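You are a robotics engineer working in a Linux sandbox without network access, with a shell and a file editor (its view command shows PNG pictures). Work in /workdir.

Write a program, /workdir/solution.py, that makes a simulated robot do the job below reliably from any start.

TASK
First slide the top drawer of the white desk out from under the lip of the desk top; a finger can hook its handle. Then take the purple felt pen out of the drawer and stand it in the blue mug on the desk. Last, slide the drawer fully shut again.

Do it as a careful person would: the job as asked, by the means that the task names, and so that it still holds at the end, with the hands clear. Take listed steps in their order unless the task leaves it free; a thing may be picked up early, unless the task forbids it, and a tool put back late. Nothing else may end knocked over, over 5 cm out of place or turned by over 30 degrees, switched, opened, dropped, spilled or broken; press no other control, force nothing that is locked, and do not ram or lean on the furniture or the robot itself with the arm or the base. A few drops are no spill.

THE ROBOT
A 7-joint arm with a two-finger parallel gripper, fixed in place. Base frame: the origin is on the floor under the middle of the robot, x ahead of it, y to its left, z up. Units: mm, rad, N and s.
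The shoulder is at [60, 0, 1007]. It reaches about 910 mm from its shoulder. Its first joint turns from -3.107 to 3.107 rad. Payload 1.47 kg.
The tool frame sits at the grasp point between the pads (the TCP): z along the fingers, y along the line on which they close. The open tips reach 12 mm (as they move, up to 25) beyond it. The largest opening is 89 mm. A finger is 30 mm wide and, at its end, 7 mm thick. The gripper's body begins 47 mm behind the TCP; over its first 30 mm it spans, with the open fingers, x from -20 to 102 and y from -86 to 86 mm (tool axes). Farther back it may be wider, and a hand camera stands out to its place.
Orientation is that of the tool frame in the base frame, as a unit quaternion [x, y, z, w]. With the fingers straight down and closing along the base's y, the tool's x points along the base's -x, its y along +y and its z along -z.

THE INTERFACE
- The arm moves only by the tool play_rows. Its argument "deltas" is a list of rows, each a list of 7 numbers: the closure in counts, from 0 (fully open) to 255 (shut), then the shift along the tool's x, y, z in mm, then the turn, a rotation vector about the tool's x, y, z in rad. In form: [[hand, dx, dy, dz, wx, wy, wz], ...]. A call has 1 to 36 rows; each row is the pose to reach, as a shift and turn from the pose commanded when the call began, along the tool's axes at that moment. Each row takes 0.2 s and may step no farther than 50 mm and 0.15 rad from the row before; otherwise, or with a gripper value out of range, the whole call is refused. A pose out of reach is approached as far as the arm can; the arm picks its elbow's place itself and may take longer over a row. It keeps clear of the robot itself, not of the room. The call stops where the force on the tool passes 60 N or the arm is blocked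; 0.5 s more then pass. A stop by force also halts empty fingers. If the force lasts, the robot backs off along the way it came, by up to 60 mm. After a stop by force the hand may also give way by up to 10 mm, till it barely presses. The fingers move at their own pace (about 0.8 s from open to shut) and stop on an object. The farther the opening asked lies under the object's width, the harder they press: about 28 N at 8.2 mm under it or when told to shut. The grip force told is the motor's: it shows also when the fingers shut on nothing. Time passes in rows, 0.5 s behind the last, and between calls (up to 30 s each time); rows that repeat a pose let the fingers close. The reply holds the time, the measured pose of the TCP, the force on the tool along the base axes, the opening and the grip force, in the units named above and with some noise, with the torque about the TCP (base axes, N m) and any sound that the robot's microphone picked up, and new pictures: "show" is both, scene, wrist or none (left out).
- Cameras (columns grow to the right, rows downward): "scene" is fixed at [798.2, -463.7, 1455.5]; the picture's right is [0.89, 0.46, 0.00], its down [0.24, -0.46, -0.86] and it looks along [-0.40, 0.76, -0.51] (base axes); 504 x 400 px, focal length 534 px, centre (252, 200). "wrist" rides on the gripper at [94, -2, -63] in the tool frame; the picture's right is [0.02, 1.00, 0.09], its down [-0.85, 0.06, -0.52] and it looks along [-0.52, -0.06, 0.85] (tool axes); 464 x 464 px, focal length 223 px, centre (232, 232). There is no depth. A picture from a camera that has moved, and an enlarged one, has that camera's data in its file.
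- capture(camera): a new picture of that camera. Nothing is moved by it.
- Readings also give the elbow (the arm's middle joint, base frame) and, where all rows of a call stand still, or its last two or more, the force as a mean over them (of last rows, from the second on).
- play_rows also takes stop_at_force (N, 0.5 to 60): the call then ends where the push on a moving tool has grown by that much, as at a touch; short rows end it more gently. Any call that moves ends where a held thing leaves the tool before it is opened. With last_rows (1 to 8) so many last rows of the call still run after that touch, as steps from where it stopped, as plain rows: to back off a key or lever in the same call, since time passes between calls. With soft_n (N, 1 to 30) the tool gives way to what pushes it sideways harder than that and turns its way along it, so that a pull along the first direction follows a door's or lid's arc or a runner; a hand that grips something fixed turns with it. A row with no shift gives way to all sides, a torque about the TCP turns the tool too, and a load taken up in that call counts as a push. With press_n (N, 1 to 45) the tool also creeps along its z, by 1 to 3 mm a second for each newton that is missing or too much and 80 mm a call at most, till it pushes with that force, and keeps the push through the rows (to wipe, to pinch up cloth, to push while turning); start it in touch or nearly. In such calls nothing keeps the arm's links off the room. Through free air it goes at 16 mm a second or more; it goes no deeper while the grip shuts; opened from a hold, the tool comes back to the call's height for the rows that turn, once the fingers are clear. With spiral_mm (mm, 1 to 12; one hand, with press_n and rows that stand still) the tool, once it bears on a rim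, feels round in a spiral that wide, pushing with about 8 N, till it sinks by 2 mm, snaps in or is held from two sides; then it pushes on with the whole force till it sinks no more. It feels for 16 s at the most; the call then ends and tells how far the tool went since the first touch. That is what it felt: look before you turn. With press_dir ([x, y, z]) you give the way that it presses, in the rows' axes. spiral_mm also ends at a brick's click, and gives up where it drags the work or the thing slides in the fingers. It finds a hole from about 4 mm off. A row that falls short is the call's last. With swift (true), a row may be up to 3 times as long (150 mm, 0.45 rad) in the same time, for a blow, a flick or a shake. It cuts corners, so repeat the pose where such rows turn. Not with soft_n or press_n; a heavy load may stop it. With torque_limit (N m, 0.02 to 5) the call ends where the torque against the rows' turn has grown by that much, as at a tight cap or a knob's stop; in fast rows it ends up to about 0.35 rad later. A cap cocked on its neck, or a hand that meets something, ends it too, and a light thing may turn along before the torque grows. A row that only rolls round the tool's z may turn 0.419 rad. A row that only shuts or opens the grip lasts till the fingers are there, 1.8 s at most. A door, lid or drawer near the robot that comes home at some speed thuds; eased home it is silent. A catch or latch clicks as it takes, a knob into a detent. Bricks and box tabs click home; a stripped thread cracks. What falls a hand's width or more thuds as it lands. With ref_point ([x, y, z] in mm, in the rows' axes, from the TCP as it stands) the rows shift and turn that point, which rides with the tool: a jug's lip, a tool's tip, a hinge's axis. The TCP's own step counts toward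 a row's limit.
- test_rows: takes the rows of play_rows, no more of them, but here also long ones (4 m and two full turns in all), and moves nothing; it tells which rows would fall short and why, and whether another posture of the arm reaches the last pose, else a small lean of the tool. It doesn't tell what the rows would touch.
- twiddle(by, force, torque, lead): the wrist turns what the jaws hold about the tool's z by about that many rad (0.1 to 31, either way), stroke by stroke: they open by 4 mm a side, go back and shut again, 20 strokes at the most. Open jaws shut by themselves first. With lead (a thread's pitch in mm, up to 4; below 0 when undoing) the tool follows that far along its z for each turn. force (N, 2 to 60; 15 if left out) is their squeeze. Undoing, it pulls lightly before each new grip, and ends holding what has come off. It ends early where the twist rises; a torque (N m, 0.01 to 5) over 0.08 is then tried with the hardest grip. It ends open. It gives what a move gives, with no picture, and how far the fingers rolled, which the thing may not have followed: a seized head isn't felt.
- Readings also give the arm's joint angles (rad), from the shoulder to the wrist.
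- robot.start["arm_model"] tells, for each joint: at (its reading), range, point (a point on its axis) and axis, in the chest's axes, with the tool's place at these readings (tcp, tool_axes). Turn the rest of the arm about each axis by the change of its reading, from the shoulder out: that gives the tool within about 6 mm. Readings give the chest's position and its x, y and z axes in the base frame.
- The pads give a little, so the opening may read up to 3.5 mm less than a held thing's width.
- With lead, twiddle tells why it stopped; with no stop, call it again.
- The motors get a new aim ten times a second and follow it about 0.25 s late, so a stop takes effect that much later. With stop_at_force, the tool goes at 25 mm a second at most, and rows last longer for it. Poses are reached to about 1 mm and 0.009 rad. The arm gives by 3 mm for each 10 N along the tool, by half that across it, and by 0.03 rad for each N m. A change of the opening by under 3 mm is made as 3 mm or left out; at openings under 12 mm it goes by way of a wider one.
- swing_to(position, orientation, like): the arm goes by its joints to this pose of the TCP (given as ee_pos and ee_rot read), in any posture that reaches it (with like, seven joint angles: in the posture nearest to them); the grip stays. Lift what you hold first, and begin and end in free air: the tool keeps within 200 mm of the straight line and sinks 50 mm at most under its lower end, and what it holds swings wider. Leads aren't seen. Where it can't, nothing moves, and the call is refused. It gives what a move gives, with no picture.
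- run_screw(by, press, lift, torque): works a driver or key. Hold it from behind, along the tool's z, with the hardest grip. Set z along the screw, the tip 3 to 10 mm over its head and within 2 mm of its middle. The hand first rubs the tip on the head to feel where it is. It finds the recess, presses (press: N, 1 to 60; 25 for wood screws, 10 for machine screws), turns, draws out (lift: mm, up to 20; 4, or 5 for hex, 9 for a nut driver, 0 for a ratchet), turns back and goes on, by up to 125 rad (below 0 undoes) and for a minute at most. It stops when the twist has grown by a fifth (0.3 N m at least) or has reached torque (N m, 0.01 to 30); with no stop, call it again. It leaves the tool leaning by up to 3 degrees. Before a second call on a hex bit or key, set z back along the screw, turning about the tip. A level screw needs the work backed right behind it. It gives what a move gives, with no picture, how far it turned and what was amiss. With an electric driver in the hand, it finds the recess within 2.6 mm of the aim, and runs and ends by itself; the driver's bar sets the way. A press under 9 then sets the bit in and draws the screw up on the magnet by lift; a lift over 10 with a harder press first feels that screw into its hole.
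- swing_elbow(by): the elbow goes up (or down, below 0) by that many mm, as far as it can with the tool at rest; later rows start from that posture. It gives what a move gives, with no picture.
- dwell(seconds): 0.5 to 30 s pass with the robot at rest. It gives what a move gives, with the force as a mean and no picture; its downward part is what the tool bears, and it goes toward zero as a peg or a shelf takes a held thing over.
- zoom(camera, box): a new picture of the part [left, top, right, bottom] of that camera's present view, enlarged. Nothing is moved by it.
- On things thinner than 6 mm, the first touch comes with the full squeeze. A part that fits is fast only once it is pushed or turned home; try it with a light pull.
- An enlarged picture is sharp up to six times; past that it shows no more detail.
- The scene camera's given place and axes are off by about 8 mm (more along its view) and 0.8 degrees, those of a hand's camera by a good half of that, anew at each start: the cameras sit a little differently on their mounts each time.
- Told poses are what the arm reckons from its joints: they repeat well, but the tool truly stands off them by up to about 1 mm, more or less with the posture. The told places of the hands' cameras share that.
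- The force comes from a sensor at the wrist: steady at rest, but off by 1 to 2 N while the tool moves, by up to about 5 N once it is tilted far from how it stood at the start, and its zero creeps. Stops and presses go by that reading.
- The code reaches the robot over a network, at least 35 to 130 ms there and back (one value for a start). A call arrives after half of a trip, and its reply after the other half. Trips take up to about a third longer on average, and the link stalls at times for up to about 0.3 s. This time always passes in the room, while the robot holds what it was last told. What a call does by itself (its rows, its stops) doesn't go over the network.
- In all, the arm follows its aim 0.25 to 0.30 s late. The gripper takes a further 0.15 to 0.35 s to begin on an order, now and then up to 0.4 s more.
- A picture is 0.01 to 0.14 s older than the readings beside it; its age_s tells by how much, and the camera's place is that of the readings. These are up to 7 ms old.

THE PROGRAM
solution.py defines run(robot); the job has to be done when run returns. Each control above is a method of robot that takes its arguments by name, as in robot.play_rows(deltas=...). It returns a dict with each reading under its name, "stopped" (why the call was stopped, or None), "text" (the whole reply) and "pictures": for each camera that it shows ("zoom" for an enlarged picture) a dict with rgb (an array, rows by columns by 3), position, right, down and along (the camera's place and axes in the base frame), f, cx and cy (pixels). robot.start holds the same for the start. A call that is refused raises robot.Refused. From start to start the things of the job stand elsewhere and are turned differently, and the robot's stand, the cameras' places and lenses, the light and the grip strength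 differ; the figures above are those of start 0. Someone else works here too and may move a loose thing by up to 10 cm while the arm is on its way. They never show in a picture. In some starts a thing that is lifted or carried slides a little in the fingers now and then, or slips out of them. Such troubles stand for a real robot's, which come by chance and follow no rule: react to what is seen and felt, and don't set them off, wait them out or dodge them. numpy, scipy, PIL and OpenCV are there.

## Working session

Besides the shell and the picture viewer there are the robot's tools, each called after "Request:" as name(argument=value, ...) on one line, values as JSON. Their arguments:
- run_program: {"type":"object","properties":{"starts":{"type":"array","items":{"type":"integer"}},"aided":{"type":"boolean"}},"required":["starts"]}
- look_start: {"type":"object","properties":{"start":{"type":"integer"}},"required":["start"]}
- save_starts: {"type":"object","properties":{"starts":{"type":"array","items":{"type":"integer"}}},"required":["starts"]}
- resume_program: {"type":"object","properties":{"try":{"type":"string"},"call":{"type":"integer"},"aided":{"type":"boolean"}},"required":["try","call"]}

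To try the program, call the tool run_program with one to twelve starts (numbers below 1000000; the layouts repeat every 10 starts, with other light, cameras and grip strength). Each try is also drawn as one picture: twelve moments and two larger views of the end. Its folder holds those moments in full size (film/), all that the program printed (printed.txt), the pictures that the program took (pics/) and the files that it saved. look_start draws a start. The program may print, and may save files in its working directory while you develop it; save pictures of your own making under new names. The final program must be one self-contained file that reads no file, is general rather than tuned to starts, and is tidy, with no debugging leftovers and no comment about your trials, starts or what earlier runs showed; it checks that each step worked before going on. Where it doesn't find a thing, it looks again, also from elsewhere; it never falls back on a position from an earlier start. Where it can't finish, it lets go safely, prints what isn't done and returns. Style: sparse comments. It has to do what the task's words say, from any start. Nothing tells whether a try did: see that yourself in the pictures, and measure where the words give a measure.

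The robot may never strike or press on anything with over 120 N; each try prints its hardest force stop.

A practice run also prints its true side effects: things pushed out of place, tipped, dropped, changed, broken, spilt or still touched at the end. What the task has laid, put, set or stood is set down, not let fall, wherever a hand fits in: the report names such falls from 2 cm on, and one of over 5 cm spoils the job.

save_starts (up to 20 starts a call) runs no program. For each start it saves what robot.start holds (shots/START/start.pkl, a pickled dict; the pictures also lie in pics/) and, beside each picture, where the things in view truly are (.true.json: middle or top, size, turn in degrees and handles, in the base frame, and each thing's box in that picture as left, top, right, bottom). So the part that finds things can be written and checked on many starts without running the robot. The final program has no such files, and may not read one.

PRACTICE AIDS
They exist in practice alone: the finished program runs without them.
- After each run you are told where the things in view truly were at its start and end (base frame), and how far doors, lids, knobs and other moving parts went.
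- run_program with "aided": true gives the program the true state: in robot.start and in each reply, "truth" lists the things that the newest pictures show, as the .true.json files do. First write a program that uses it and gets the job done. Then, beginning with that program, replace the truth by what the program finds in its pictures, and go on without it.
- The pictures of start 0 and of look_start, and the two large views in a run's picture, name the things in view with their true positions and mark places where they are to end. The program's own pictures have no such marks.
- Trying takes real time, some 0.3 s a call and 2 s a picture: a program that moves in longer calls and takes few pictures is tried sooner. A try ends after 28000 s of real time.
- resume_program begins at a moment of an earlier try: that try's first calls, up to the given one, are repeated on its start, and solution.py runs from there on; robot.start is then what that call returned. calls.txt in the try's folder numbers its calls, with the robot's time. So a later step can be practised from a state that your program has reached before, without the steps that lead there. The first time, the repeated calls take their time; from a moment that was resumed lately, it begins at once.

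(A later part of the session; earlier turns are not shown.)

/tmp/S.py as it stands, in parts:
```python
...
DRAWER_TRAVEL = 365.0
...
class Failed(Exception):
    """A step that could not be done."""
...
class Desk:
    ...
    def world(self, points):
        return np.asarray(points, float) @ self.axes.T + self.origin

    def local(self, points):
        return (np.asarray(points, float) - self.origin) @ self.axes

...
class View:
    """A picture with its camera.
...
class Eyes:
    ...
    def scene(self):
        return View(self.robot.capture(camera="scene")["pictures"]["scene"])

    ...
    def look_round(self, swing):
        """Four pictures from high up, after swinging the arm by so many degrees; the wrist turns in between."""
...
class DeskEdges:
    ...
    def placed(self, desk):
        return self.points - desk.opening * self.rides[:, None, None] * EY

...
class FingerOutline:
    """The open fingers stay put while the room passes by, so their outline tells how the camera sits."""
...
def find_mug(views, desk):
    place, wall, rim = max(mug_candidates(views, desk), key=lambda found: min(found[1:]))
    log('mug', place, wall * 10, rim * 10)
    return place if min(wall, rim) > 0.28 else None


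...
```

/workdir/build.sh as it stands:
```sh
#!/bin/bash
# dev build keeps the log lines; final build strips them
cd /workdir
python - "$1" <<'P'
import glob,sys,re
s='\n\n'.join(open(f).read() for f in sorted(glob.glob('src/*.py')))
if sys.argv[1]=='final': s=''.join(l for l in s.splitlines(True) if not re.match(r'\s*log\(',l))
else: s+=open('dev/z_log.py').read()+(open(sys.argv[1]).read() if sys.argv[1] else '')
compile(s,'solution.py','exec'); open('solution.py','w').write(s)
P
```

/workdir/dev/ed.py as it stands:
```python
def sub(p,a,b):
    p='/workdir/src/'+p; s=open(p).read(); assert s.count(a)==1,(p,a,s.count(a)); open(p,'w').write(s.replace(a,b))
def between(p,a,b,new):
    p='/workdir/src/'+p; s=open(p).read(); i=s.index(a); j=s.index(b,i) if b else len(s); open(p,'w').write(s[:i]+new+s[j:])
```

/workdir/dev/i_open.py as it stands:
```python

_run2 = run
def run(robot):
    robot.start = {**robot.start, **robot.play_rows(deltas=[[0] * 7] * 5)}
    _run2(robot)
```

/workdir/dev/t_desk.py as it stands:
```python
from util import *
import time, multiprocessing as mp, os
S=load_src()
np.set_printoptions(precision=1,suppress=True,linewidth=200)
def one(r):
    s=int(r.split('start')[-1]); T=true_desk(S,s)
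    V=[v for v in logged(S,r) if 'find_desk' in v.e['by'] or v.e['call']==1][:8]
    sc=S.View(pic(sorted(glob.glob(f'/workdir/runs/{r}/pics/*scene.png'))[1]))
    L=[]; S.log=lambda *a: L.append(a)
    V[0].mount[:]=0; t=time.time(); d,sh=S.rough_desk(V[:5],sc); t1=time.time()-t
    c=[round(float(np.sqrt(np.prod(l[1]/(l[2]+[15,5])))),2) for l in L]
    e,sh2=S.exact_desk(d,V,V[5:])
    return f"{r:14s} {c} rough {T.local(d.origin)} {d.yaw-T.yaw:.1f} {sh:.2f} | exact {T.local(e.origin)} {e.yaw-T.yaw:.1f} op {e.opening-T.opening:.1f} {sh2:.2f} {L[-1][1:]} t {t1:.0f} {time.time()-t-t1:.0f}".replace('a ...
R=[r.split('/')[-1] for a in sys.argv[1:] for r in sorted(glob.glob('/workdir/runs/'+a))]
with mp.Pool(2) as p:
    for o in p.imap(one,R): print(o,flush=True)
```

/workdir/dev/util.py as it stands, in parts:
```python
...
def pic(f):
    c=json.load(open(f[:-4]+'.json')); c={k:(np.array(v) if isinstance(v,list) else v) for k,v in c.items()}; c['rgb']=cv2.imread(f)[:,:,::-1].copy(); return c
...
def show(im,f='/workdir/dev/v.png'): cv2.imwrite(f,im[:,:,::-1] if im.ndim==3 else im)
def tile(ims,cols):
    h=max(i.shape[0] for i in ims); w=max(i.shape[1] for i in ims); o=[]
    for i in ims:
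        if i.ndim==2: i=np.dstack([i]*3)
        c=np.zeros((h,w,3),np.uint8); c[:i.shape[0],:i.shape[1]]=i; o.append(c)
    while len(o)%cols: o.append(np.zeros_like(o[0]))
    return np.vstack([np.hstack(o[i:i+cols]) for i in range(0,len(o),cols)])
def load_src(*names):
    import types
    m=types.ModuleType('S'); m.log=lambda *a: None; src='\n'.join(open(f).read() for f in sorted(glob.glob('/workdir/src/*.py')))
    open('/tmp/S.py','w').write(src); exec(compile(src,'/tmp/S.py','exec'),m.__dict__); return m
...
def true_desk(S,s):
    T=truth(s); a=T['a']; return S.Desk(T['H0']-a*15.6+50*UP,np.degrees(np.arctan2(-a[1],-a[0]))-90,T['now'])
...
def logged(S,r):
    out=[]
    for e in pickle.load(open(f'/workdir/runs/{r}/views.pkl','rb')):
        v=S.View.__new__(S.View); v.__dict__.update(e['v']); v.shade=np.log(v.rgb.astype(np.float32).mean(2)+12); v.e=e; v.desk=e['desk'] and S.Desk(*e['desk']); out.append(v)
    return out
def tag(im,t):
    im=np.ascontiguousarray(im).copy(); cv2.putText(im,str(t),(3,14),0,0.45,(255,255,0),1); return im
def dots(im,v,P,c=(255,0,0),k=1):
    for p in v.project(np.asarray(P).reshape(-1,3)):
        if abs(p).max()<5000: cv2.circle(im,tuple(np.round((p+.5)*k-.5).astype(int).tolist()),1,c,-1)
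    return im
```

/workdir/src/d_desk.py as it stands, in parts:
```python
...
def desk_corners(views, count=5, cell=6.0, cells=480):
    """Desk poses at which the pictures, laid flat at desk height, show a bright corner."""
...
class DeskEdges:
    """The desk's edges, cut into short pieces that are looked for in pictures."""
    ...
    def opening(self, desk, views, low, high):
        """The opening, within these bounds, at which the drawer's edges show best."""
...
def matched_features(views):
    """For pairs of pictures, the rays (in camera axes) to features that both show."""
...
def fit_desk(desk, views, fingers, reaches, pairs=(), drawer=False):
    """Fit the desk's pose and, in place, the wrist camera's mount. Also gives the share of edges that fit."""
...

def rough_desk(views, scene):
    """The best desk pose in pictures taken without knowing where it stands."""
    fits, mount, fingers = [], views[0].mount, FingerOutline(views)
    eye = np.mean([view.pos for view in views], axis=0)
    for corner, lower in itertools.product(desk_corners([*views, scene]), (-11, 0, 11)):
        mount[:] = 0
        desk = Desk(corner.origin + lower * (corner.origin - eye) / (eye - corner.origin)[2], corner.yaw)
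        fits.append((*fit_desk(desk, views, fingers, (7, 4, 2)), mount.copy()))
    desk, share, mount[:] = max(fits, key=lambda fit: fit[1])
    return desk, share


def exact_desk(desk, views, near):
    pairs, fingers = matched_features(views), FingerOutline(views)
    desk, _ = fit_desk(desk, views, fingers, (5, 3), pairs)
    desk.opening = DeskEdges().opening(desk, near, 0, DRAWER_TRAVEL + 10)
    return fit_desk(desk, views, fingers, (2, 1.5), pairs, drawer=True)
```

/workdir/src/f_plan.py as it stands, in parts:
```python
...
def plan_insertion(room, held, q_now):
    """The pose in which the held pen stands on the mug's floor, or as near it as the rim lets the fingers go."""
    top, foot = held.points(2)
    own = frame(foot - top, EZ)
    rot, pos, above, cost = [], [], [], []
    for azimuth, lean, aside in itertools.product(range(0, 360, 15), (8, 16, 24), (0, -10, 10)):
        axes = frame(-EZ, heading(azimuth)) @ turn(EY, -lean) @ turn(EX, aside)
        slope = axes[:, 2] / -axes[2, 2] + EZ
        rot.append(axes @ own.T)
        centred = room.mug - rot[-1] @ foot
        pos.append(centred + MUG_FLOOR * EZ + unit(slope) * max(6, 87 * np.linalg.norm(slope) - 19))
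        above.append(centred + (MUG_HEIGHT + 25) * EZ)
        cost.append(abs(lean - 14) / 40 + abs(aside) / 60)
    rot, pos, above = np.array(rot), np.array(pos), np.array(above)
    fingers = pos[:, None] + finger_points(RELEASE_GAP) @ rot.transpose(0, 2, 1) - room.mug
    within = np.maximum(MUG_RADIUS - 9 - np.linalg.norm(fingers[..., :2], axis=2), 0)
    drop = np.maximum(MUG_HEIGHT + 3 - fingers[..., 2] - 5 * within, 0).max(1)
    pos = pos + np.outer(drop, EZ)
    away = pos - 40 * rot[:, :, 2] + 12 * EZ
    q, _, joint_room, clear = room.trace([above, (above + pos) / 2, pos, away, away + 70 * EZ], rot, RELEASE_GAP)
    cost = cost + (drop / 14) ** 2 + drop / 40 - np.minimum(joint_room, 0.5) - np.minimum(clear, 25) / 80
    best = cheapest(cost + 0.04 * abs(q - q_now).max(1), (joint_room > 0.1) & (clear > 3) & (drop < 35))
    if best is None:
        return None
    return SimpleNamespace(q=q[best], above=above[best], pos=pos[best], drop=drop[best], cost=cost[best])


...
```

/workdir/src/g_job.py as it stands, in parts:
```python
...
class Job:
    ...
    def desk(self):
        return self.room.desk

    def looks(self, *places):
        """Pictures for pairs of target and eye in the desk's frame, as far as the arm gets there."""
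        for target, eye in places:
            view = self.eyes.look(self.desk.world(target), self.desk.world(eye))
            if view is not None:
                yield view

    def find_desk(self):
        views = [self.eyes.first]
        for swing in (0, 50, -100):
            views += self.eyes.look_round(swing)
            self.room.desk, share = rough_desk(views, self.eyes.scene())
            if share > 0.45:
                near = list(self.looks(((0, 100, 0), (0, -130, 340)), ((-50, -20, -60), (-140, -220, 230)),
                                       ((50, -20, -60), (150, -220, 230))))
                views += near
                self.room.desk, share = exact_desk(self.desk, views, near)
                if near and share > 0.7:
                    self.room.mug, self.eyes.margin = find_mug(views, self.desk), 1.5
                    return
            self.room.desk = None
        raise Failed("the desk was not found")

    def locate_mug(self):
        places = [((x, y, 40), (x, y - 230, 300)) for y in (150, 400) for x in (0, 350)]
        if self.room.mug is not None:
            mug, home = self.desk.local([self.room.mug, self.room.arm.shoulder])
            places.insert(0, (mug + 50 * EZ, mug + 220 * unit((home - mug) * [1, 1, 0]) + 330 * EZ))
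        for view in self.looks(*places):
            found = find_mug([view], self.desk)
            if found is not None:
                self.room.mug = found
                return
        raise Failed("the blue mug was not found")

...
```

View /workdir/dev/v.png

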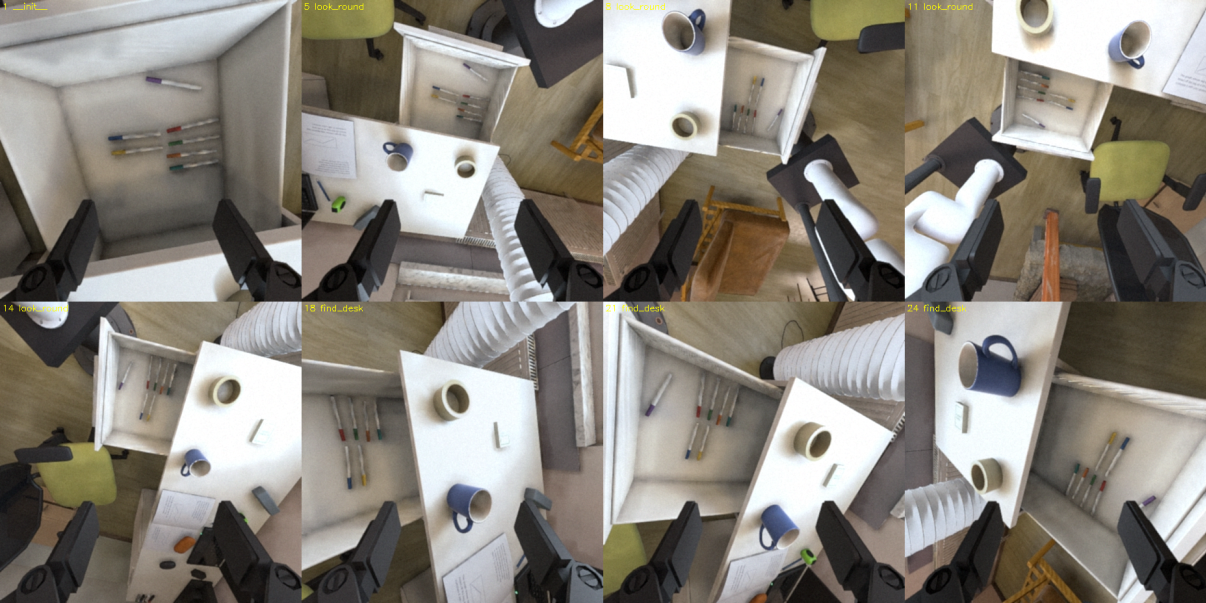

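```bash
cd /workdir/dev && python - <<'E'
from ed import *
sub('d_desk.py','''    desk, share, mount[:] = max(fits, key=lambda fit: fit[1])
''','''    desk, share, mount[:] = max(fits, key=lambda fit: fit[1])
    desk.opening = DeskEdges().opening(desk, views, 0, DRAWER_TRAVEL + 10)
''')
between('g_job.py','    def find_desk','    def locate_mug','''    def find_desk(self):
        views = [self.eyes.first]
        for swing, enough in ((0, 0.7), (50, 0.62), (-100, 0.55)):
            views += self.eyes.look_round(swing)
            self.room.desk, share = rough_desk(views, self.eyes.scene())
            if share > 0.45:
                y = min(70 - self.desk.opening, 0)
                near = list(self.looks(((0, 100, 0), (0, -130, 340)),
                                       *[((x / 3, y - 20, -60), (x, y - 220, 230)) for x in (-140, 150)]))
                views += near
                self.room.desk, share = exact_desk(self.desk, views, near)
                if near and share > enough:
                    self.room.mug, self.eyes.margin = find_mug(views, self.desk), 1.5
                    return
            self.room.desk = None
        raise Failed("the desk was not found")

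''')
E
sed -i 's/{r:14s} {c} rough/{r[-7:]} ro {d.opening-T.opening:.0f}/; s/ {L\[-1\]\[1:\]}//' t_desk.py; export OMP_NUM_THREADS=1 OPENBLAS_NUM_THREADS=1; python t_desk.py '021_*' '023_*' '024_*'
```

```text
t268853 ro -4 [11.5 -6.4 30.8] -0.3 0.75 | exact [13.  -7.1 31.7] -0.3 op -4.9 0.59 t 10 11
t376951 ro 0 [ 0.9  0.3 -2.2] -0.3 0.82 | exact [-0.4  1.1 -1.8] -0.2 op 0.2 0.90 t 11 3
rt55372 ro 1 [-1.   0.6  0.2] 0.0 0.86 | exact [-0.3  0.6  0.3] -0.0 op -0.0 0.89 t 9 3
rt58302 ro 0 [ 0.4 -0.1 -0.1] 0.1 0.80 | exact [0.5 1.3 0.2] -0.1 op 0.0 0.84 t 9 3
t654159 ro 2 [ 1.1 -2.  -0.9] -0.3 0.78 | exact [ 0.8  0.4 -0.9] 0.0 op -0.1 0.88 t 9 3
t684704 ro 0 [-0.6 -1.4 -0.9] 0.3 0.81 | exact [-0.1  1.2 -1.3] -0.1 op 0.1 0.89 t 9 3
t724985 ro 1 [-1.3  0.5 -1. ] 0.2 0.83 | exact [ 0.3  1.5 -1.4] 0.0 op 0.3 0.94 t 10 3
t778820 ro 0 [-1.5 -1.   1.3] 0.1 0.84 | exact [-0.2  0.6 -0.1] 0.0 op 0.0 0.86 t 10 3
t799936 ro 0 [-1.   0.9 -0.6] 0.0 0.85 | exact [ 0.7  1.3 -0.6] 0.3 op 0.0 0.93 t 7 3
t883388 ro 16 [-1.   0.6 -2.1] -0.1 0.86 | exact [-0.   1.7 -1.3] 0.0 op 0.6 0.92 t 9 3
t945662 ro 4 [-0.6  1.6  0.4] -0.1 0.81 | exact [-1.   1.2  0.7] -0.1 op 0.3 0.90 t 10 3
t968127 ro 2 [-0.4 -0.  -0.6] -0.3 0.79 | exact [-0.4  1.1 -0.2] -0.2 op -0.0 0.83 t 11 3
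tart200 ro 1 [-0.   0.2 -0.8] 0.1 0.80 | exact [ 0.6  0.4 -0.2] 0.1 op -0.5 0.90 t 10 3
tart201 ro 1 [-0.4  0.6  0.5] -0.0 0.77 | exact [-1.1  2.  -0. ] 0.0 op 0.7 0.93 t 10 5
tart203 ro -1 [-0.2 -0.7 -1.3] -0.1 0.53 | exact [-1.   0.5 -1.7] -0.2 op -0.1 0.84 t 11 3
tart205 ro 1 [ 0.5  0.3 -0.5] 0.2 0.79 | exact [ 0.8  0.9 -1.6] -0.0 op 0.3 0.93 t 9 3
tart206 ro -1 [-0.8  0.4 -0.9] -0.0 0.81 | exact [ 0.8  0.7 -2.1] 0.0 op 0.3 0.89 t 8 3
tart207 ro 16 [-0.3  1.8  0.3] 0.2 0.84 | exact [-0.4  0.9 -0.7] 0.0 op 0.3 0.86 t 7 3
tart209 ro 2 [-0.8 -0.1 -2.5] 0.2 0.74 | exact [ 1.5  0.  -0.6] 0.1 op -0.1 0.84 t 8 3
tart213 ro 1 [ 0.   0.1 -2.2] -0.3 0.71 | exact [-0.6  0.9 -1.1] -0.1 op 0.4 0.89 t 10 3
tart216 ro 1 [ 0.1  1.  -0.3] -0.1 0.84 | exact [-0.1  1.1 -1.6] 0.0 op 0.4 0.90 t 7 3
tart217 ro 1 [-0.1 -0.3 -0.5] -0.3 0.80 | exact [-0.2  1.1 -1. ] -0.1 op 0.2 0.89 t 11 3
rt58302 ro 316 [-1.2  0.6 -0.6] 0.0 0.70 | exact [ 0.9  0.4 -0. ] -0.1 op 0.6 0.56 t 8 3
```

```bash
cd /workdir && python - <<'E'
import sys; sys.path.insert(0,'dev')
from util import *
S=load_src(); np.set_printoptions(precision=1,suppress=True,linewidth=200)
r='021_start268853'; T=true_desk(S,3)
V=[v for v in logged(S,r) if 'find_desk' in v.e['by'] or v.e['call']==1][:8]; us=np.array([4,4,6,.006,.006,.006,.003,.003,.003])
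print('final mount',V[0].mount/us); good=V[0].mount.copy()
sc=S.View(pic(sorted(glob.glob(f'/workdir/runs/{r}/pics/*scene.png'))[1]))
fd=S.fit_desk
def spy(d,*a,**k):
    e,s=fd(d,*a,**k); print(T.local(d.origin),round(d.yaw-T.yaw,1),'->',T.local(e.origin),round(e.yaw-T.yaw,1),round(s,2),V[0].mount/us); return e,s
S.fit_desk=spy; V[0].mount[:]=0
d,sh=S.rough_desk(V[:5],sc); E=S.DeskEdges()
ims=[dots(tag(v.rgb,v.e['call']),v,d.world(E.placed(d)[:,::8])) for v in V]
V[0].mount[:]=0; spy(T,V[:5],S.FingerOutline(V[:5]),(7,4,2))
show(cv2.resize(tile(ims,4),None,fx=.75,fy=.75,interpolation=cv2.INTER_AREA))
E
```

```text
final mount [-0.3  1.7  0.5 -0.8  0.6 -0.8  0.1 -0.4 -0. ]
[ 8.8 -1.9 20. ] -0.6 -> [11.5 -6.4 30.8] -0.3 0.75 [-0.2  1.6  0.6 -2.2  0.  -0.6 -1.  -0.3 -0. ]
[ 9.9 -0.1  9. ] -0.6 -> [-1.2 -0.9 -2.3] -0.2 0.71 [-0.3  1.8  0.5 -0.7  0.6 -0.8 -0.5 -0.1 -0. ]
[11.   1.7 -2. ] -0.6 -> [-1.3 -1.  -2.6] -0.2 0.7 [-0.3  1.8  0.5 -0.6  0.6 -0.8 -0.6 -0.2 -0.1]
[-206.8  350.7   20. ] -90.6 -> [-213.   360.1   14.7] -90.2 0.38 [-0.1  1.9  0.5  0.1 -0.1 -0.7 -0.2 -0.3 -0. ]
[-210.5  360.2    9. ] -90.6 -> [-214.   362.2   14.4] -90.0 0.37 [-0.2  1.9  0.5 -0.  -0.  -0.7  0.1 -0.2 -0. ]
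[-214.1  369.6   -2. ] -90.6 -> [-213.8  361.9   14.5] -90.1 0.37 [-0.1  1.9  0.5 -0.  -0.  -0.7  0.  -0.2 -0. ]
[ 15.  -88.9  20. ] 0.9 -> [ 23.9 -75.9  52.2] -0.2 0.45 [ 0.   1.6  0.6 -1.6 -1.  -0.5  0.1  0.   0. ]
[ 16.2 -89.    9. ] 0.9 -> [ 18.1 -75.1  35.7] 0.0 0.41 [-0.   1.8  0.5 -0.8 -0.6 -0.6  0.4  0.1  0. ]
[ 17.4 -89.2  -2. ] 0.9 -> [ 18.5 -75.1  36.5] 0.0 0.43 [-0.   1.7  0.5 -0.8 -0.6 -0.6  0.4  0.1  0. ]
[ 253.1 -875.1   20. ] -159.6 -> [ 257.4 -872.    29.5] -165.6 0.27 [-0.2  1.6  0.6 -1.5  0.2 -0.7  0.2  0.2  0. ]
[ 259.5 -892.4    9. ] -159.6 -> [ 277.3 -929.7  -17.1] -167.9 0.29 [-0.2  1.9  0.5  0.   0.1 -0.7  0.2 -0.3 -0. ]
[ 265.9 -909.8   -2. ] -159.6 -> [ 278.1 -928.9  -10.9] -165.5 0.3 [-0.2  1.8  0.5 -0.6  0.  -0.7  0.2 -0.4  0. ]
[-183.1  334.7   20. ] -81.6 -> [-175.7  323.2   30.7] -81.3 0.22 [-0.1  1.9  0.5  0.2 -0.1 -0.7  0.  -0.2 -0. ]
[-186.2  343.8    9. ] -81.6 -> [-179.8  319.8   28.4] -81.3 0.17 [-0.1  1.7  0.6 -1.4 -0.  -0.6  0.1  0.2  0. ]
[-189.3  352.9   -2. ] -81.6 -> [-187.2  350.1   -6.4] -81.6 0.13 [-0.1  1.9  0.5 -0.1 -0.1 -0.7  0.1 -0.1 -0. ]
[0. 0. 0.] 0.0 -> [-1.4 -1.1 -2.8] -0.2 0.7 [-0.3  1.8  0.5 -0.6  0.6 -0.8 -0.6 -0.1 -0.1]
```

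View /workdir/dev/v.png

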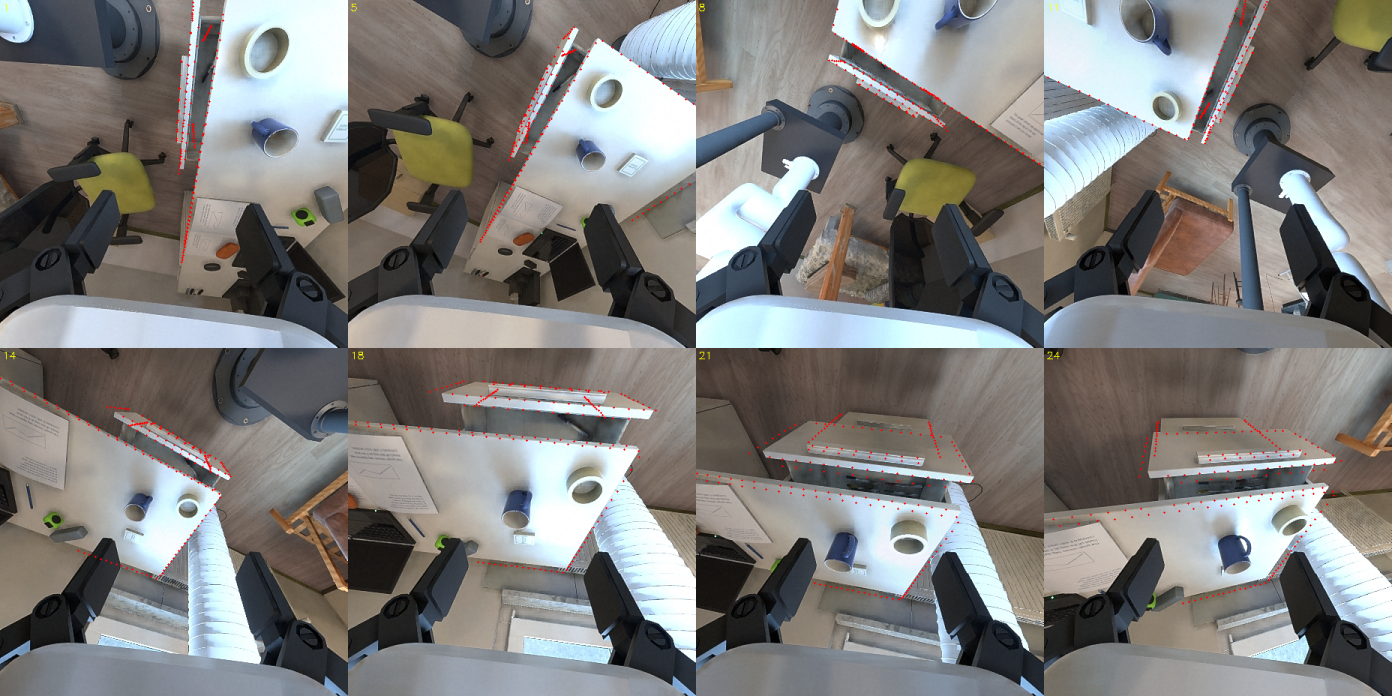

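```bash
cd /workdir/dev && python - <<'E'
from ed import *
between('d_desk.py','def rough_desk',None,'''def best_fit(desks, views, drops):
    """The best fit that starts from one of these poses, moved down along the line of sight by one of these drops."""
    fits, mount, fingers = [], views[0].mount, FingerOutline(views)
    eye = np.mean([view.pos for view in views[:5]], axis=0)
    for desk, drop in itertools.product(desks, drops):
        mount[:] = 0
        desk = Desk(desk.origin + drop * (desk.origin - eye) / (eye - desk.origin)[2], desk.yaw)
        fits.append((*fit_desk(desk, views, fingers, (7, 4, 2)), mount.copy()))
    desk, share, mount[:] = max(fits, key=lambda fit: fit[1])
    return desk, share


def rough_desk(views, scene):
    """The desk's pose in pictures taken without knowing where it stands."""
    desk, share = best_fit(desk_corners([*views, scene]), views, (-11, 0, 11))
    desk.opening = DeskEdges().opening(desk, views, 0, DRAWER_TRAVEL + 10)
    return desk, share


def exact_desk(desk, views, near):
    desk, _ = best_fit([desk], views, range(-36, 37, 12))
    pairs, fingers = matched_features(views), FingerOutline(views)
    desk, _ = fit_desk(desk, views, fingers, (5, 3), pairs)
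    desk.opening = DeskEdges().opening(desk, near, 0, DRAWER_TRAVEL + 10)
    return fit_desk(desk, views, fingers, (2, 1.5), pairs, drawer=True)
''')
s=open('../src/g_job.py').read()
open('../src/g_job.py','w').write(s.replace('((0, 0.7), (50, 0.62), (-100, 0.55))','((0, 0.72), (50, 0.68), (-100, 0.63))'))
E
sed -i "s/^with mp.Pool/R=R if len(R)<12 else R\nwith mp.Pool/" t_desk.py; export OMP_NUM_THREADS=1 OPENBLAS_NUM_THREADS=1; python t_desk.py '021_*' '023_*3' '017_*' '016_*' | sed 's/ t [0-9 ]*$//' | awk -F'|' '{split($1,a," "); print a[1], $2}' | tr -s ' ' | paste - -
```

```text
t268853 exact [-0.7 0.7 -0.7] -0.2 op 0.1 0.90	t376951 exact [-0.3 1.1 -1.7] -0.2 op 0.1 0.90
rt55372 exact [-0.3 0.6 0.3] -0.0 op -0.0 0.89	rt58302 exact [0.6 1.2 0.3] -0.1 op -0.1 0.84
t654159 exact [ 0.8 0.5 -0.7] 0.0 op -0.0 0.88	t684704 exact [-0. 1.2 -1.3] -0.1 op 0.1 0.89
t724985 exact [ 0.3 1.5 -1.4] -0.0 op 0.3 0.94	t778820 exact [-0. 0.7 -0.2] 0.0 op 0.0 0.86
t799936 exact [ 0.7 1.4 -0.7] 0.3 op 0.1 0.93	t883388 exact [ 0. 1.7 -1.3] 0.0 op 0.6 0.92
t945662 exact [-1. 1.1 0.7] -0.1 op 0.3 0.90	t968127 exact [-0.6 1. -0.3] -0.2 op -0.1 0.84
tart203 exact [-0.9 0.5 -1.6] -0.2 op -0.2 0.85	tart213 exact [-0.7 0.9 -1. ] -0.0 op 0.4 0.89
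t129987 exact [ 0.6 1.5 -0.8] -0.1 op 0.1 0.92	start13 exact [-1.1 1.1 -1.7] -0.1 op 0.4 0.90
t271830 exact [0.4 0.3 0.7] 0.1 op -0.3 0.92	t312655 exact [-0.3 0.5 -0.6] 0.1 op -0.4 0.93
rt31413 exact [-0.9 1. -0.7] -0.0 op 0.3 0.90	art4721 exact [0.1 0.8 0.1] -0.0 op 0.0 0.93
t503529 exact [ 0.9 0. -0.5] 0.0 op -0.4 0.89	rt58302 exact [0.1 1.2 0.2] -0.1 op -0.0 0.84
rt66018 exact [-0.2 1.3 -1. ] 0.0 op 0.3 0.92	art7734 exact [-0.4 0. -1.3] 0.1 op -0.1 0.90
tart846 exact [ 0.8 0.3 -1.6] -0.1 op 0.3 0.91	rt90413 exact [-2.2 2. -1.2] 0.1 op 0.2 0.90
start10 exact [ 0.4 0.6 -1.7] 0.2 op -0.1 0.90	start11 exact [-1.5 1.1 -0.7] -0.1 op 0.0 0.93
start12 exact [-0.1 1.1 -0.3] -0.1 op -0.1 0.90	start13 exact [146.9 0.7 -0.6] -0.2 op 0.5 0.47
start14 exact [0.6 0.6 0.7] -0.2 op -0.1 0.82	start15 exact [ 0.8 1. -2.1] 0.0 op 0.7 0.94
start16 exact [ 0.7 1. -0.6] -0.0 op 0.3 0.93	start17 exact [-0.6 0.7 0.3] -0.2 op -0.1 0.91
start18 exact [ 0.6 1. -0.2] -0.0 op -0.1 0.89	start19 exact [ 0.1 0.9 -0.8] 0.0 op 0.0 0.90
start20 exact [-0.7 1. 0.1] 0.1 op 0.1 0.88	start21 exact [ 0.5 1.6 -0.7] -0.2 op 0.4 0.88
```

```bash
cd /workdir && python - <<'E'
import sys; sys.path.insert(0,'dev')
from util import *
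S=load_src(); np.set_printoptions(precision=1,suppress=True,linewidth=200)
r='016_start13'; T=true_desk(S,3)
V=[v for v in logged(S,r) if 'find_desk' in v.e['by'] or v.e['call']==1][:8]
sc=S.View(pic(sorted(glob.glob(f'/workdir/runs/{r}/pics/*scene.png'))[1]))
fd=S.fit_desk; L=[]; S.log=lambda *a: L.append(a)
def spy(d,*a,**k):
    e,s=fd(d,*a,**k); print(T.local(d.origin),round(d.yaw-T.yaw,1),'->',T.local(e.origin),round(e.yaw-T.yaw,1),round(s,2),L[-1][1:]); return e,s
V[0].mount[:]=0
print([(T.local(d.origin)[:2].round().tolist(),round(d.yaw-T.yaw)) for d in S.desk_corners([*V[:5],sc],12)])
d,sh=S.rough_desk(V[:5],sc); print(T.local(d.origin),sh); E=S.DeskEdges()
V[0].mount[:]=0; d,_=spy(T,V[:5],S.FingerOutline(V[:5]),(7,4,2))
ims=[dots(tag(v.rgb,v.e['call']),v,d.world(E.placed(d)[:,::16])) for v in V[:5]]+[sc.rgb]
show(cv2.resize(tile(ims,3),None,fx=.75,fy=.75,interpolation=cv2.INTER_AREA))
E
```

```text
[([-8.0, -12.0], -1), ([-228.0, 360.0], -91), ([136.0, -7.0], -1), ([337.0, 12.0], 7), ([156.0, 14.0], 8), ([-353.0, -489.0], -166), ([-600.0, -126.0], 94), ([14.0, -222.0], 40), ([-958.0, 69.0], -20), ([161.0, 44.0], 17), ([-228.0, 402.0], -91), ([-362.0, -521.0], -154)]
[138.1   0.2  -1.8] 0.5137011669140814
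[0. 0. 0.] 0.0 -> [-0.6  0.3 -1.6] -0.1 0.68 (array([100.,   6.]), array([103,   6]))
```

View /workdir/dev/v.png

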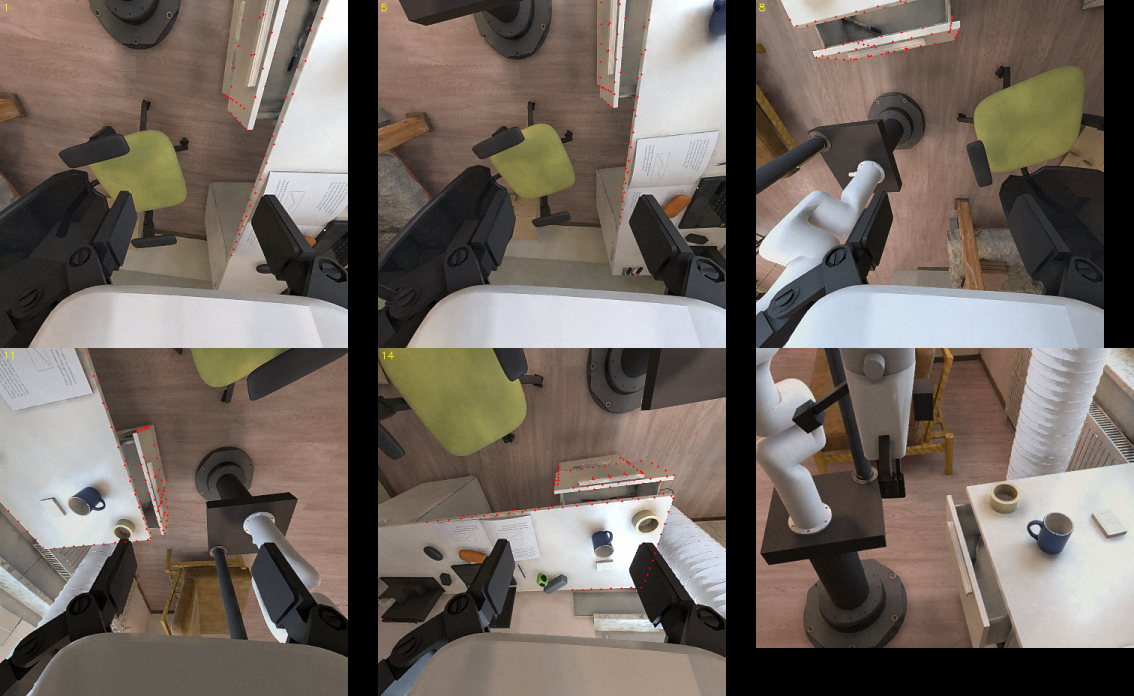

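```bash
cd /workdir/dev && python - <<'E'
from ed import *
between('g_job.py','        for swing, enough in','            self.room.desk, share = rough','''        for swing, enough in ((0, 0.72), (None, 0.72), (50, 0.68), (-100, 0.63)):
            if swing is not None:
                views += self.eyes.look_round(swing)
''')
E
cd .. && ./build.sh dev/i_open.py
```

```text
(no output)
```

Request:
resume_program(try="017_start58302", call=101)

```text
start 58302: the program ran to its end; ended at 358 s after 109 calls; force stops 0; side effects: none; picture: runs/025_start58302/film.png
truly, at the start (base frame, mm): top desk drawer middle [695.0, 257.0, 586.0], slid to 0.0 (shut 0.0, open 374.0); mug middle [667.0, 122.0, 804.0], turned -87.0 degrees
truly, at the end (base frame, mm): top desk drawer middle [695.0, 257.0, 586.0], slid to -0.0 (shut 0.0, open 374.0); felt pen middle [743.0, 91.0, 823.0], turned 40.0 degrees; mug middle [737.0, 67.0, 804.0], turned -86.0 degrees; packing tape roll middle [574.0, 292.0, 780.0], turned 89.0 degrees
truly, parts that move: top desk drawer slides from 0 (shut) to 374 (open) mm: 0 at the start, 0 to 317.6 on the way, -0 at the end; left chair armrest slides from -30 (shut) to 30 (open) mm: -0.1 at the start, -0.1 to -0.1 on the way, -0.1 at the end
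```

```bash
cd /workdir && python dev/brief.py '025_*' | cut -c1-500; sed -i 's/np.maximum(MUG_HEIGHT + 3 - fingers/np.maximum(MUG_HEIGHT + 6 - fingers/' src/f_plan.py && ./build.sh
```

```text
025_start58302 mug 737,86 6.9/6.3; desk z754.9 op317.8; pen -20,-276 None; again 2; fl -0.1; raked [51.6 21.3 1.2] 0; pen -1,-220 [1,18,12,4,1]; again 1; fl 2.3; fl 2.0; g 11.2; mug 737,85 6.4/6.2; down FT 3.9; wall 4.6; shaft 10.0; measured -1.0
```

Request:
run_program(starts=[834820,814651,262442,390853,571174,119705,910596,556787,882168,776839,400253,492854])

```text
start 834820: the program ran to its end; ended at 190 s after 106 calls; force stops 0; side effects: none; picture: runs/026_start834820/film.png
truly, at the start (base frame, mm): top desk drawer middle [620.0, 552.0, 586.0], slid to 0.0 (shut 0.0, open 374.0); mug middle [722.0, 362.0, 804.0], turned 78.0 degrees; packing tape roll middle [519.0, 595.0, 779.0], turned -172.0 degrees
truly, at the end (base frame, mm): top desk drawer middle [620.0, 552.0, 586.0], slid to -0.0 (shut 0.0, open 374.0); felt pen middle [723.0, 364.0, 829.0], turned 76.0 degrees; mug middle [722.0, 362.0, 804.0], turned 78.0 degrees; packing tape roll middle [519.0, 595.0, 779.0], turned -172.0 degrees
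truly, parts that move: top desk drawer slides from 0 (shut) to 374 (open) mm: 0 at the start, 0 to 345.1 on the way, -0 at the end; middle desk drawer slides from 0 (shut) to 374 (open) mm: 0 at the start, 0 to 0 on the way, 0 at the end; left chair armrest slides from -30 (shut) to 30 (open) mm: -0.1 at the start, -0.1 to -0.1 on the way, -0.1 at the end

start 814651: the program ran to its end; ended at 195 s after 106 calls; force stops 0; side effects: none; picture: runs/026_start814651/film.png
truly, at the start (base frame, mm): top desk drawer middle [612.0, 515.0, 596.0], slid to 45.9 (shut 0.0, open 374.0); mug middle [671.0, 422.0, 814.0], turned 51.0 degrees
truly, at the end (base frame, mm): top desk drawer middle [641.0, 551.0, 596.0], slid to -0.0 (shut 0.0, open 374.0); felt pen middle [679.0, 415.0, 839.0], turned 18.0 degrees; mug middle [671.0, 422.0, 814.0], turned 51.0 degrees; packing tape roll middle [530.0, 592.0, 789.0], turned -127.0 degrees; playing card pack middle [708.0, 581.0, 775.0], turned -109.0 degrees
truly, parts that move: top desk drawer slides from 0 (shut) to 374 (open) mm: 45.9 at the start, -0 to 364.9 on the way, -0 at the end; middle desk drawer slides from 0 (shut) to 374 (open) mm: 0 at the start, 0 to 0 on the way, 0 at the end; left chair armrest slides from -30 (shut) to 30 (open) mm: -0.1 at the start, -0.1 to -0.1 on the way, -0.1 at the end

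start 262442: the program ran to its end; ended at 183 s after 105 calls; force stops 0; side effects: none; picture: runs/026_start262442/film.png
truly, at the start (base frame, mm): top desk drawer middle [695.0, 257.0, 586.0], slid to 0.0 (shut 0.0, open 374.0); mug middle [667.0, 122.0, 804.0], turned -87.0 degrees
truly, at the end (base frame, mm): top desk drawer middle [695.0, 257.0, 586.0], slid to -0.0 (shut 0.0, open 374.0); felt pen middle [669.0, 150.0, 823.0], turned -115.0 degrees; mug middle [667.0, 123.0, 804.0], turned -87.0 degrees; packing tape roll middle [574.0, 292.0, 780.0], turned 89.0 degrees
truly, parts that move: top desk drawer slides from 0 (shut) to 374 (open) mm: 0 at the start, 0 to 317.3 on the way, -0 at the end; middle desk drawer slides from 0 (shut) to 374 (open) mm: 0 at the start, 0 to 0 on the way, 0 at the end; left chair armrest slides from -30 (shut) to 30 (open) mm: -0.1 at the start, -0.1 to -0.1 on the way, -0.1 at the end

start 390853: the program ran to its end; ended at 173 s after 106 calls; force stops 0; side effects: none; picture: runs/026_start390853/film.png
truly, at the start (base frame, mm): top desk drawer middle [249.0, 613.0, 581.0], slid to 70.4 (shut 0.0, open 374.0); felt pen middle [134.0, 523.0, 520.0], turned -25.0 degrees; mug middle [284.0, 663.0, 798.0], turned -117.0 degrees; packing tape roll middle [115.0, 598.0, 774.0], turned -69.0 degrees
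truly, at the end (base frame, mm): top desk drawer middle [248.0, 683.0, 581.0], slid to -0.0 (shut 0.0, open 374.0); felt pen middle [301.0, 682.0, 817.0], turned -4.0 degrees; mug middle [284.0, 663.0, 798.0], turned -117.0 degrees; packing tape roll middle [115.0, 598.0, 774.0], turned -69.0 degrees
truly, parts that move: top desk drawer slides from 0 (shut) to 374 (open) mm: 70.4 at the start, -0 to 249.8 on the way, -0 at the end

start 571174: the program ran to its end; ended at 185 s after 105 calls; force stops 0; side effects: none; picture: runs/026_start571174/film.png
truly, at the start (base frame, mm): 
truly, at the end (base frame, mm): 
truly, parts that move: top desk drawer slides from 0 (shut) to 374 (open) mm: 30.2 at the start, 30.2 to 248.3 on the way, 226.9 at the end

start 119705: the program ran to its end; ended at 257 s after 136 calls; force stops 0; side effects: none; picture: runs/026_start119705/film.png
truly, at the start (base frame, mm): top desk drawer middle [507.0, 236.0, 583.0], slid to 36.4 (shut 0.0, open 374.0); mug middle [779.0, 403.0, 801.0], turned -23.0 degrees; packing tape roll middle [452.0, 165.0, 776.0], turned -78.0 degrees
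truly, at the end (base frame, mm): top desk drawer middle [510.0, 272.0, 583.0], slid to -0.0 (shut 0.0, open 374.0); felt pen middle [772.0, 410.0, 820.0], turned -177.0 degrees; mug middle [779.0, 403.0, 801.0], turned -23.0 degrees; packing tape roll middle [452.0, 165.0, 776.0], turned -78.0 degrees; playing card pack middle [570.0, 374.0, 763.0], turned -106.0 degrees
truly, parts that move: top desk drawer slides from 0 (shut) to 374 (open) mm: 36.4 at the start, -0 to 364.6 on the way, -0 at the end; middle desk drawer slides from 0 (shut) to 374 (open) mm: 0 at the start, 0 to 0 on the way, 0 at the end; desk light switch turns from -5 (shut) to 5 (open) degrees: 5 at the start, 5 to 5 on the way, 5 at the end
Looking again: the pen slipped out of the fingers.

start 910596: the program ran to its end; ended at 185 s after 107 calls; force stops 0; side effects: none; picture: runs/026_start910596/film.png
truly, at the start (base frame, mm): 
truly, at the end (base frame, mm): 
truly, parts that move: top desk drawer slides from 0 (shut) to 374 (open) mm: 50.8 at the start, 50.8 to 281.7 on the way, 260.1 at the end

start 556787: the program ran to its end; ended at 177 s after 106 calls; force stops 0; side effects: none; picture: runs/026_start556787/film.png
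truly, at the start (base frame, mm): top desk drawer middle [465.0, 476.0, 599.0], slid to 0.0 (shut 0.0, open 374.0); mug middle [661.0, 571.0, 816.0], turned -28.0 degrees; packing tape roll middle [441.0, 397.0, 792.0], turned -90.0 degrees
truly, at the end (base frame, mm): top desk drawer middle [465.0, 476.0, 599.0], slid to -0.0 (shut 0.0, open 374.0); felt pen middle [651.0, 600.0, 842.0], turned -105.0 degrees; mug middle [661.0, 571.0, 816.0], turned -28.0 degrees; packing tape roll middle [441.0, 397.0, 792.0], turned -90.0 degrees
truly, parts that move: top desk drawer slides from 0 (shut) to 374 (open) mm: 0 at the start, 0 to 363.4 on the way, -0 at the end; left chair armrest slides from -30 (shut) to 30 (open) mm: -0.1 at the start, -0.1 to -0.1 on the way, -0.1 at the end

start 882168: the program ran to its end; ended at 193 s after 106 calls; force stops 0; side effects: none; picture: runs/026_start882168/film.png
truly, at the start (base frame, mm): top desk drawer middle [534.0, -105.0, 586.0], slid to 0.0 (shut 0.0, open 374.0); mug middle [821.0, -161.0, 804.0], turned 38.0 degrees
truly, at the end (base frame, mm): top desk drawer middle [534.0, -105.0, 586.0], slid to -0.0 (shut 0.0, open 374.0); felt pen middle [808.0, -181.0, 823.0], turned -65.0 degrees; mug middle [821.0, -161.0, 804.0], turned 38.0 degrees; packing tape roll middle [469.0, -57.0, 780.0], turned -152.0 degrees; playing card pack middle [602.0, -4.0, 766.0], turned -109.0 degrees
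truly, parts that move: top desk drawer slides from 0 (shut) to 374 (open) mm: 0 at the start, 0 to 364.7 on the way, -0 at the end; middle desk drawer slides from 0 (shut) to 374 (open) mm: 0 at the start, 0 to 0 on the way, 0 at the end

start 776839: the program ran to its end; ended at 191 s after 109 calls; force stops 0; side effects: none; picture: runs/026_start776839/film.png
truly, at the start (base frame, mm): top desk drawer middle [695.0, -278.0, 591.0], slid to 0.0 (shut 0.0, open 374.0); mug middle [584.0, -407.0, 808.0], turned -36.0 degrees
truly, at the end (base frame, mm): top desk drawer middle [695.0, -278.0, 591.0], slid to -0.0 (shut 0.0, open 374.0); felt pen middle [579.0, -397.0, 828.0], turned 167.0 degrees; mug middle [584.0, -407.0, 808.0], turned -36.0 degrees; packing tape roll middle [590.0, -214.0, 785.0], turned -155.0 degrees; playing card pack middle [779.0, -331.0, 770.0], turned -131.0 degrees
truly, parts that move: top desk drawer slides from 0 (shut) to 374 (open) mm: 0 at the start, 0 to 330.8 on the way, -0 at the end; middle desk drawer slides from 0 (shut) to 374 (open) mm: 0 at the start, 0 to 0 on the way, 0 at the end; left chair armrest slides from -30 (shut) to 30 (open) mm: -0.1 at the start, -0.1 to -0.1 on the way, -0.1 at the end

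start 400253: the program ran to its end; ended at 174 s after 105 calls; force stops 0; side effects: none; picture: runs/026_start400253/film.png
truly, at the start (base frame, mm): top desk drawer middle [249.0, 613.0, 581.0], slid to 70.4 (shut 0.0, open 374.0); felt pen middle [134.0, 523.0, 520.0], turned -25.0 degrees; mug middle [284.0, 663.0, 798.0], turned -117.0 degrees; packing tape roll middle [115.0, 598.0, 774.0], turned -69.0 degrees
truly, at the end (base frame, mm): top desk drawer middle [248.0, 683.0, 581.0], slid to -0.0 (shut 0.0, open 374.0); felt pen middle [301.0, 685.0, 818.0], turned 3.0 degrees; mug middle [284.0, 663.0, 798.0], turned -117.0 degrees; packing tape roll middle [115.0, 598.0, 774.0], turned -69.0 degrees
truly, parts that move: top desk drawer slides from 0 (shut) to 374 (open) mm: 70.4 at the start, -0 to 250.6 on the way, -0 at the end; left chair armrest slides from -30 (shut) to 30 (open) mm: -0.1 at the start, -0.1 to -0.1 on the way, -0.1 at the end; middle desk drawer slides from 0 (shut) to 374 (open) mm: 0 at the start, 0 to 0 on the way, 0 at the end

start 492854: the program ran to its end; ended at 183 s after 105 calls; force stops 0; side effects: none; picture: runs/026_start492854/film.png
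truly, at the start (base frame, mm): 
truly, at the end (base frame, mm): 
truly, parts that move: top desk drawer slides from 0 (shut) to 374 (open) mm: 30.2 at the start, 30.2 to 250.1 on the way, 228 at the end; left chair armrest slides from -30 (shut) to 30 (open) mm: -0.1 at the start, -0.1 to -0.1 on the way, -0.1 at the end
```

```bash
cd /workdir && python dev/brief.py '026_*' | sed 's/; the commanded pose is now the measured one//; s/mug.*pull/pull/; s/026_start//' | cut -c1-520; grep STOPPED runs/026_start119705/log.txt | cut -c1-80
```

```text
119705 pull 370/11N; pen 184,-201 [0,7,22,0,1]; again 1; fl 1.5; g 11.2; STOPPED stopped in row 3: the held thing left the tool; pen 181,-199 [0,7,12,0,1]; again 1; fl 2.0; g 11.2; mug 763,411 6.3/5.4; down FT 3.8; wall 6.9; shaft 10.0; measured 0.5
262442 pull 323/9N; pen 1,-243 [0,18,0,0,1]; again 1; fl 0.8; g 11.1; mug 666,141 5.9/6.0; down FT -0.7; wall 5.1; shaft 10.0; SOUND heard: thud; measured -1.0
390853 pull 256/2N; pen -54,-188 [1,29,0,8,-1]; again 1; fl 1.1; fl 0.7; g 11.5; mug 291,681 6.6/6.3; down FF -3.2; shade -12.676311; shaft 10.0; measured -0.5
400253 pull 255/1N; pen -54,-189 [1,29,0,8,-1]; again 1; fl 1.8; fl 1.1; g 11.6; mug 292,680 6.9/6.3; down FF -3.5; shade -16.480534; shaft 10.0; measured 0.0
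492854 pull 254/5N; pen -93,-73 [1,7,12,0,1]; again 0; fl 0.7; g 11.2; mug 831,-142 5.6/6.3; down FT 1.0; wall 5.9; shaft 10.0; measured 0.0
556787 pull 370/1N; pen -82,-280 [0,7,12,0,-1]; again 3; fl 1.6; g 11.3; mug 646,582 6.7/4.9; down FT -0.1; shade -8.767681; shaft 9.9; measured 0.0
571174 pull 255/6N; pen -92,-71 [0,7,12,0,1]; again 1; fl 1.1; g 11.1; mug 833,-143 6.6/5.4; down FT 0.6; wall 7.6; shaft 10.0; measured 0.5
776839 pull 335/12N; pen -2,-31 [0,29,12,-4,1]; again 1; fl 0.1; fl -0.1; g 11.2; mug 569,-395 6.1/6.5; down FT 1.1; wall 5.7; shaft 10.0; SOUND heard: thud; measured 0.0
814651 pull 370/29N; pen 77,-97 [1,18,12,0,1]; again 1; fl 1.2; g 11.1; mug 660,409 5.8/5.9; down FT 0.5; wall 6.6; shaft 10.0; measured -0.5
834820 pull 349/4N; pen -31,-69 [1,7,12,0,1]; again 1; fl 0.9; g 11.2; mug 719,345 5.7/6.0; down FT 0.7; wall 6.6; shaft 9.8; SOUND heard: thud; measured -0.5
882168 pull 370/10N; pen 42,-169 [1,7,12,0,1]; again 0; fl 1.2; g 11.2; mug 808,-170 6.8/4.6; down FT 0.2; wall 7.2; shaft 10.0; measured -0.5
910596 pull 288/6N; pen -17,-23 [1,18,0,-8,-1]; again 2; fl 0.7; fl -0.1; g 11.6; mug 786,-425 7.4/4.6; down FF -3.1; shade -9.940624; shaft 10.0; measured 0.5
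[73] STOPPED stopped in row 3: the held thing left the tool; the commanded pose 
```

```bash
cd /workdir && grep -E "share" runs/026_start119705/log.txt | sed 's/share//' | tr -s ' ' | awk '{printf "%s ",$0} NR%6==0{print ""}' | cut -c1-220; echo; grep -E "desk|gripped" runs/026_start119705/log.txt | cut -c1-120; for d in runs/026_*; do grep -E "\] desk" $d/log.txt | cut -d' ' -f1; done | tr '\n' ' '
```

```text
[15] [87. 23.] [129 30] [15] [86. 24.] [128 30] [15] [88. 24.] [128 30] [15] [27. 5.] [78 5] [15] [25. 5.] [77 5] [15] [23. 5.] [77 5] 
[15] [39. 26.] [104 27] [15] [41. 26.] [104 27] [15] [38. 26.] [104 27] [15] [76. 4.] [82 33] [15] [70. 3.] [81 33] [15] [74. 5.] [80 33] 
[15] [38. 5.] [109 32] [15] [38. 6.] [117 31] [15] [38. 7.] [116 32] [24] [119. 47.] [184 66] [24] [109. 48.] [184 67] [24] [113. 50.] [184 66] 
[24] [98. 29.] [218 75] [24] [95. 32.] [220 73] [24] [96. 30.] [217 75] [24] [95. 28.] [218 75] [24] [109. 47.] [184 66] [24] [163. 45.] [385 102] 
[25] [178. 63.] [187 73] [25] [179. 62.] [187 73] [25] [118. 47.] [184 66] [25] [40. 22.] [107 26] [25] [38. 22.] [107 26] [25] [41. 21.] [107 26] 
[25] [43. 34.] [161 57] [25] [47. 26.] [161 56] [25] [52. 33.] [160 53] [25] [111. 13.] [131 81] [25] [112. 10.] [131 80] [25] [107. 12.] [129 80] 
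[25] [22. 10.] [110 18] [25] [21. 9.] [114 18] [25] [22. 10.] [118 18] [34] [258. 104.] [270 118] [34] [257. 104.] [271 119] [34] [258. 104.] [271 118] 
[34] [260. 104.] [271 118] [34] [258. 104.] [271 118] [34] [122. 43.] [283 116] [34] [134. 37.] [285 121] [34] [247. 105.] [270 119] [34] [486. 152.] [533 152] 

[34] desk [495.9  93.5 752.4] -4.6 36.4 [765.  417.8 752.4]
[70] gripped 11.2 [-0.7  0.9 -0.1]
[91] gripped 11.2 [-0.4  0.2  0.3]
[34] [24] [24] [24] [24] [24] [24] [24] [24] [24] [24] [24] 
```

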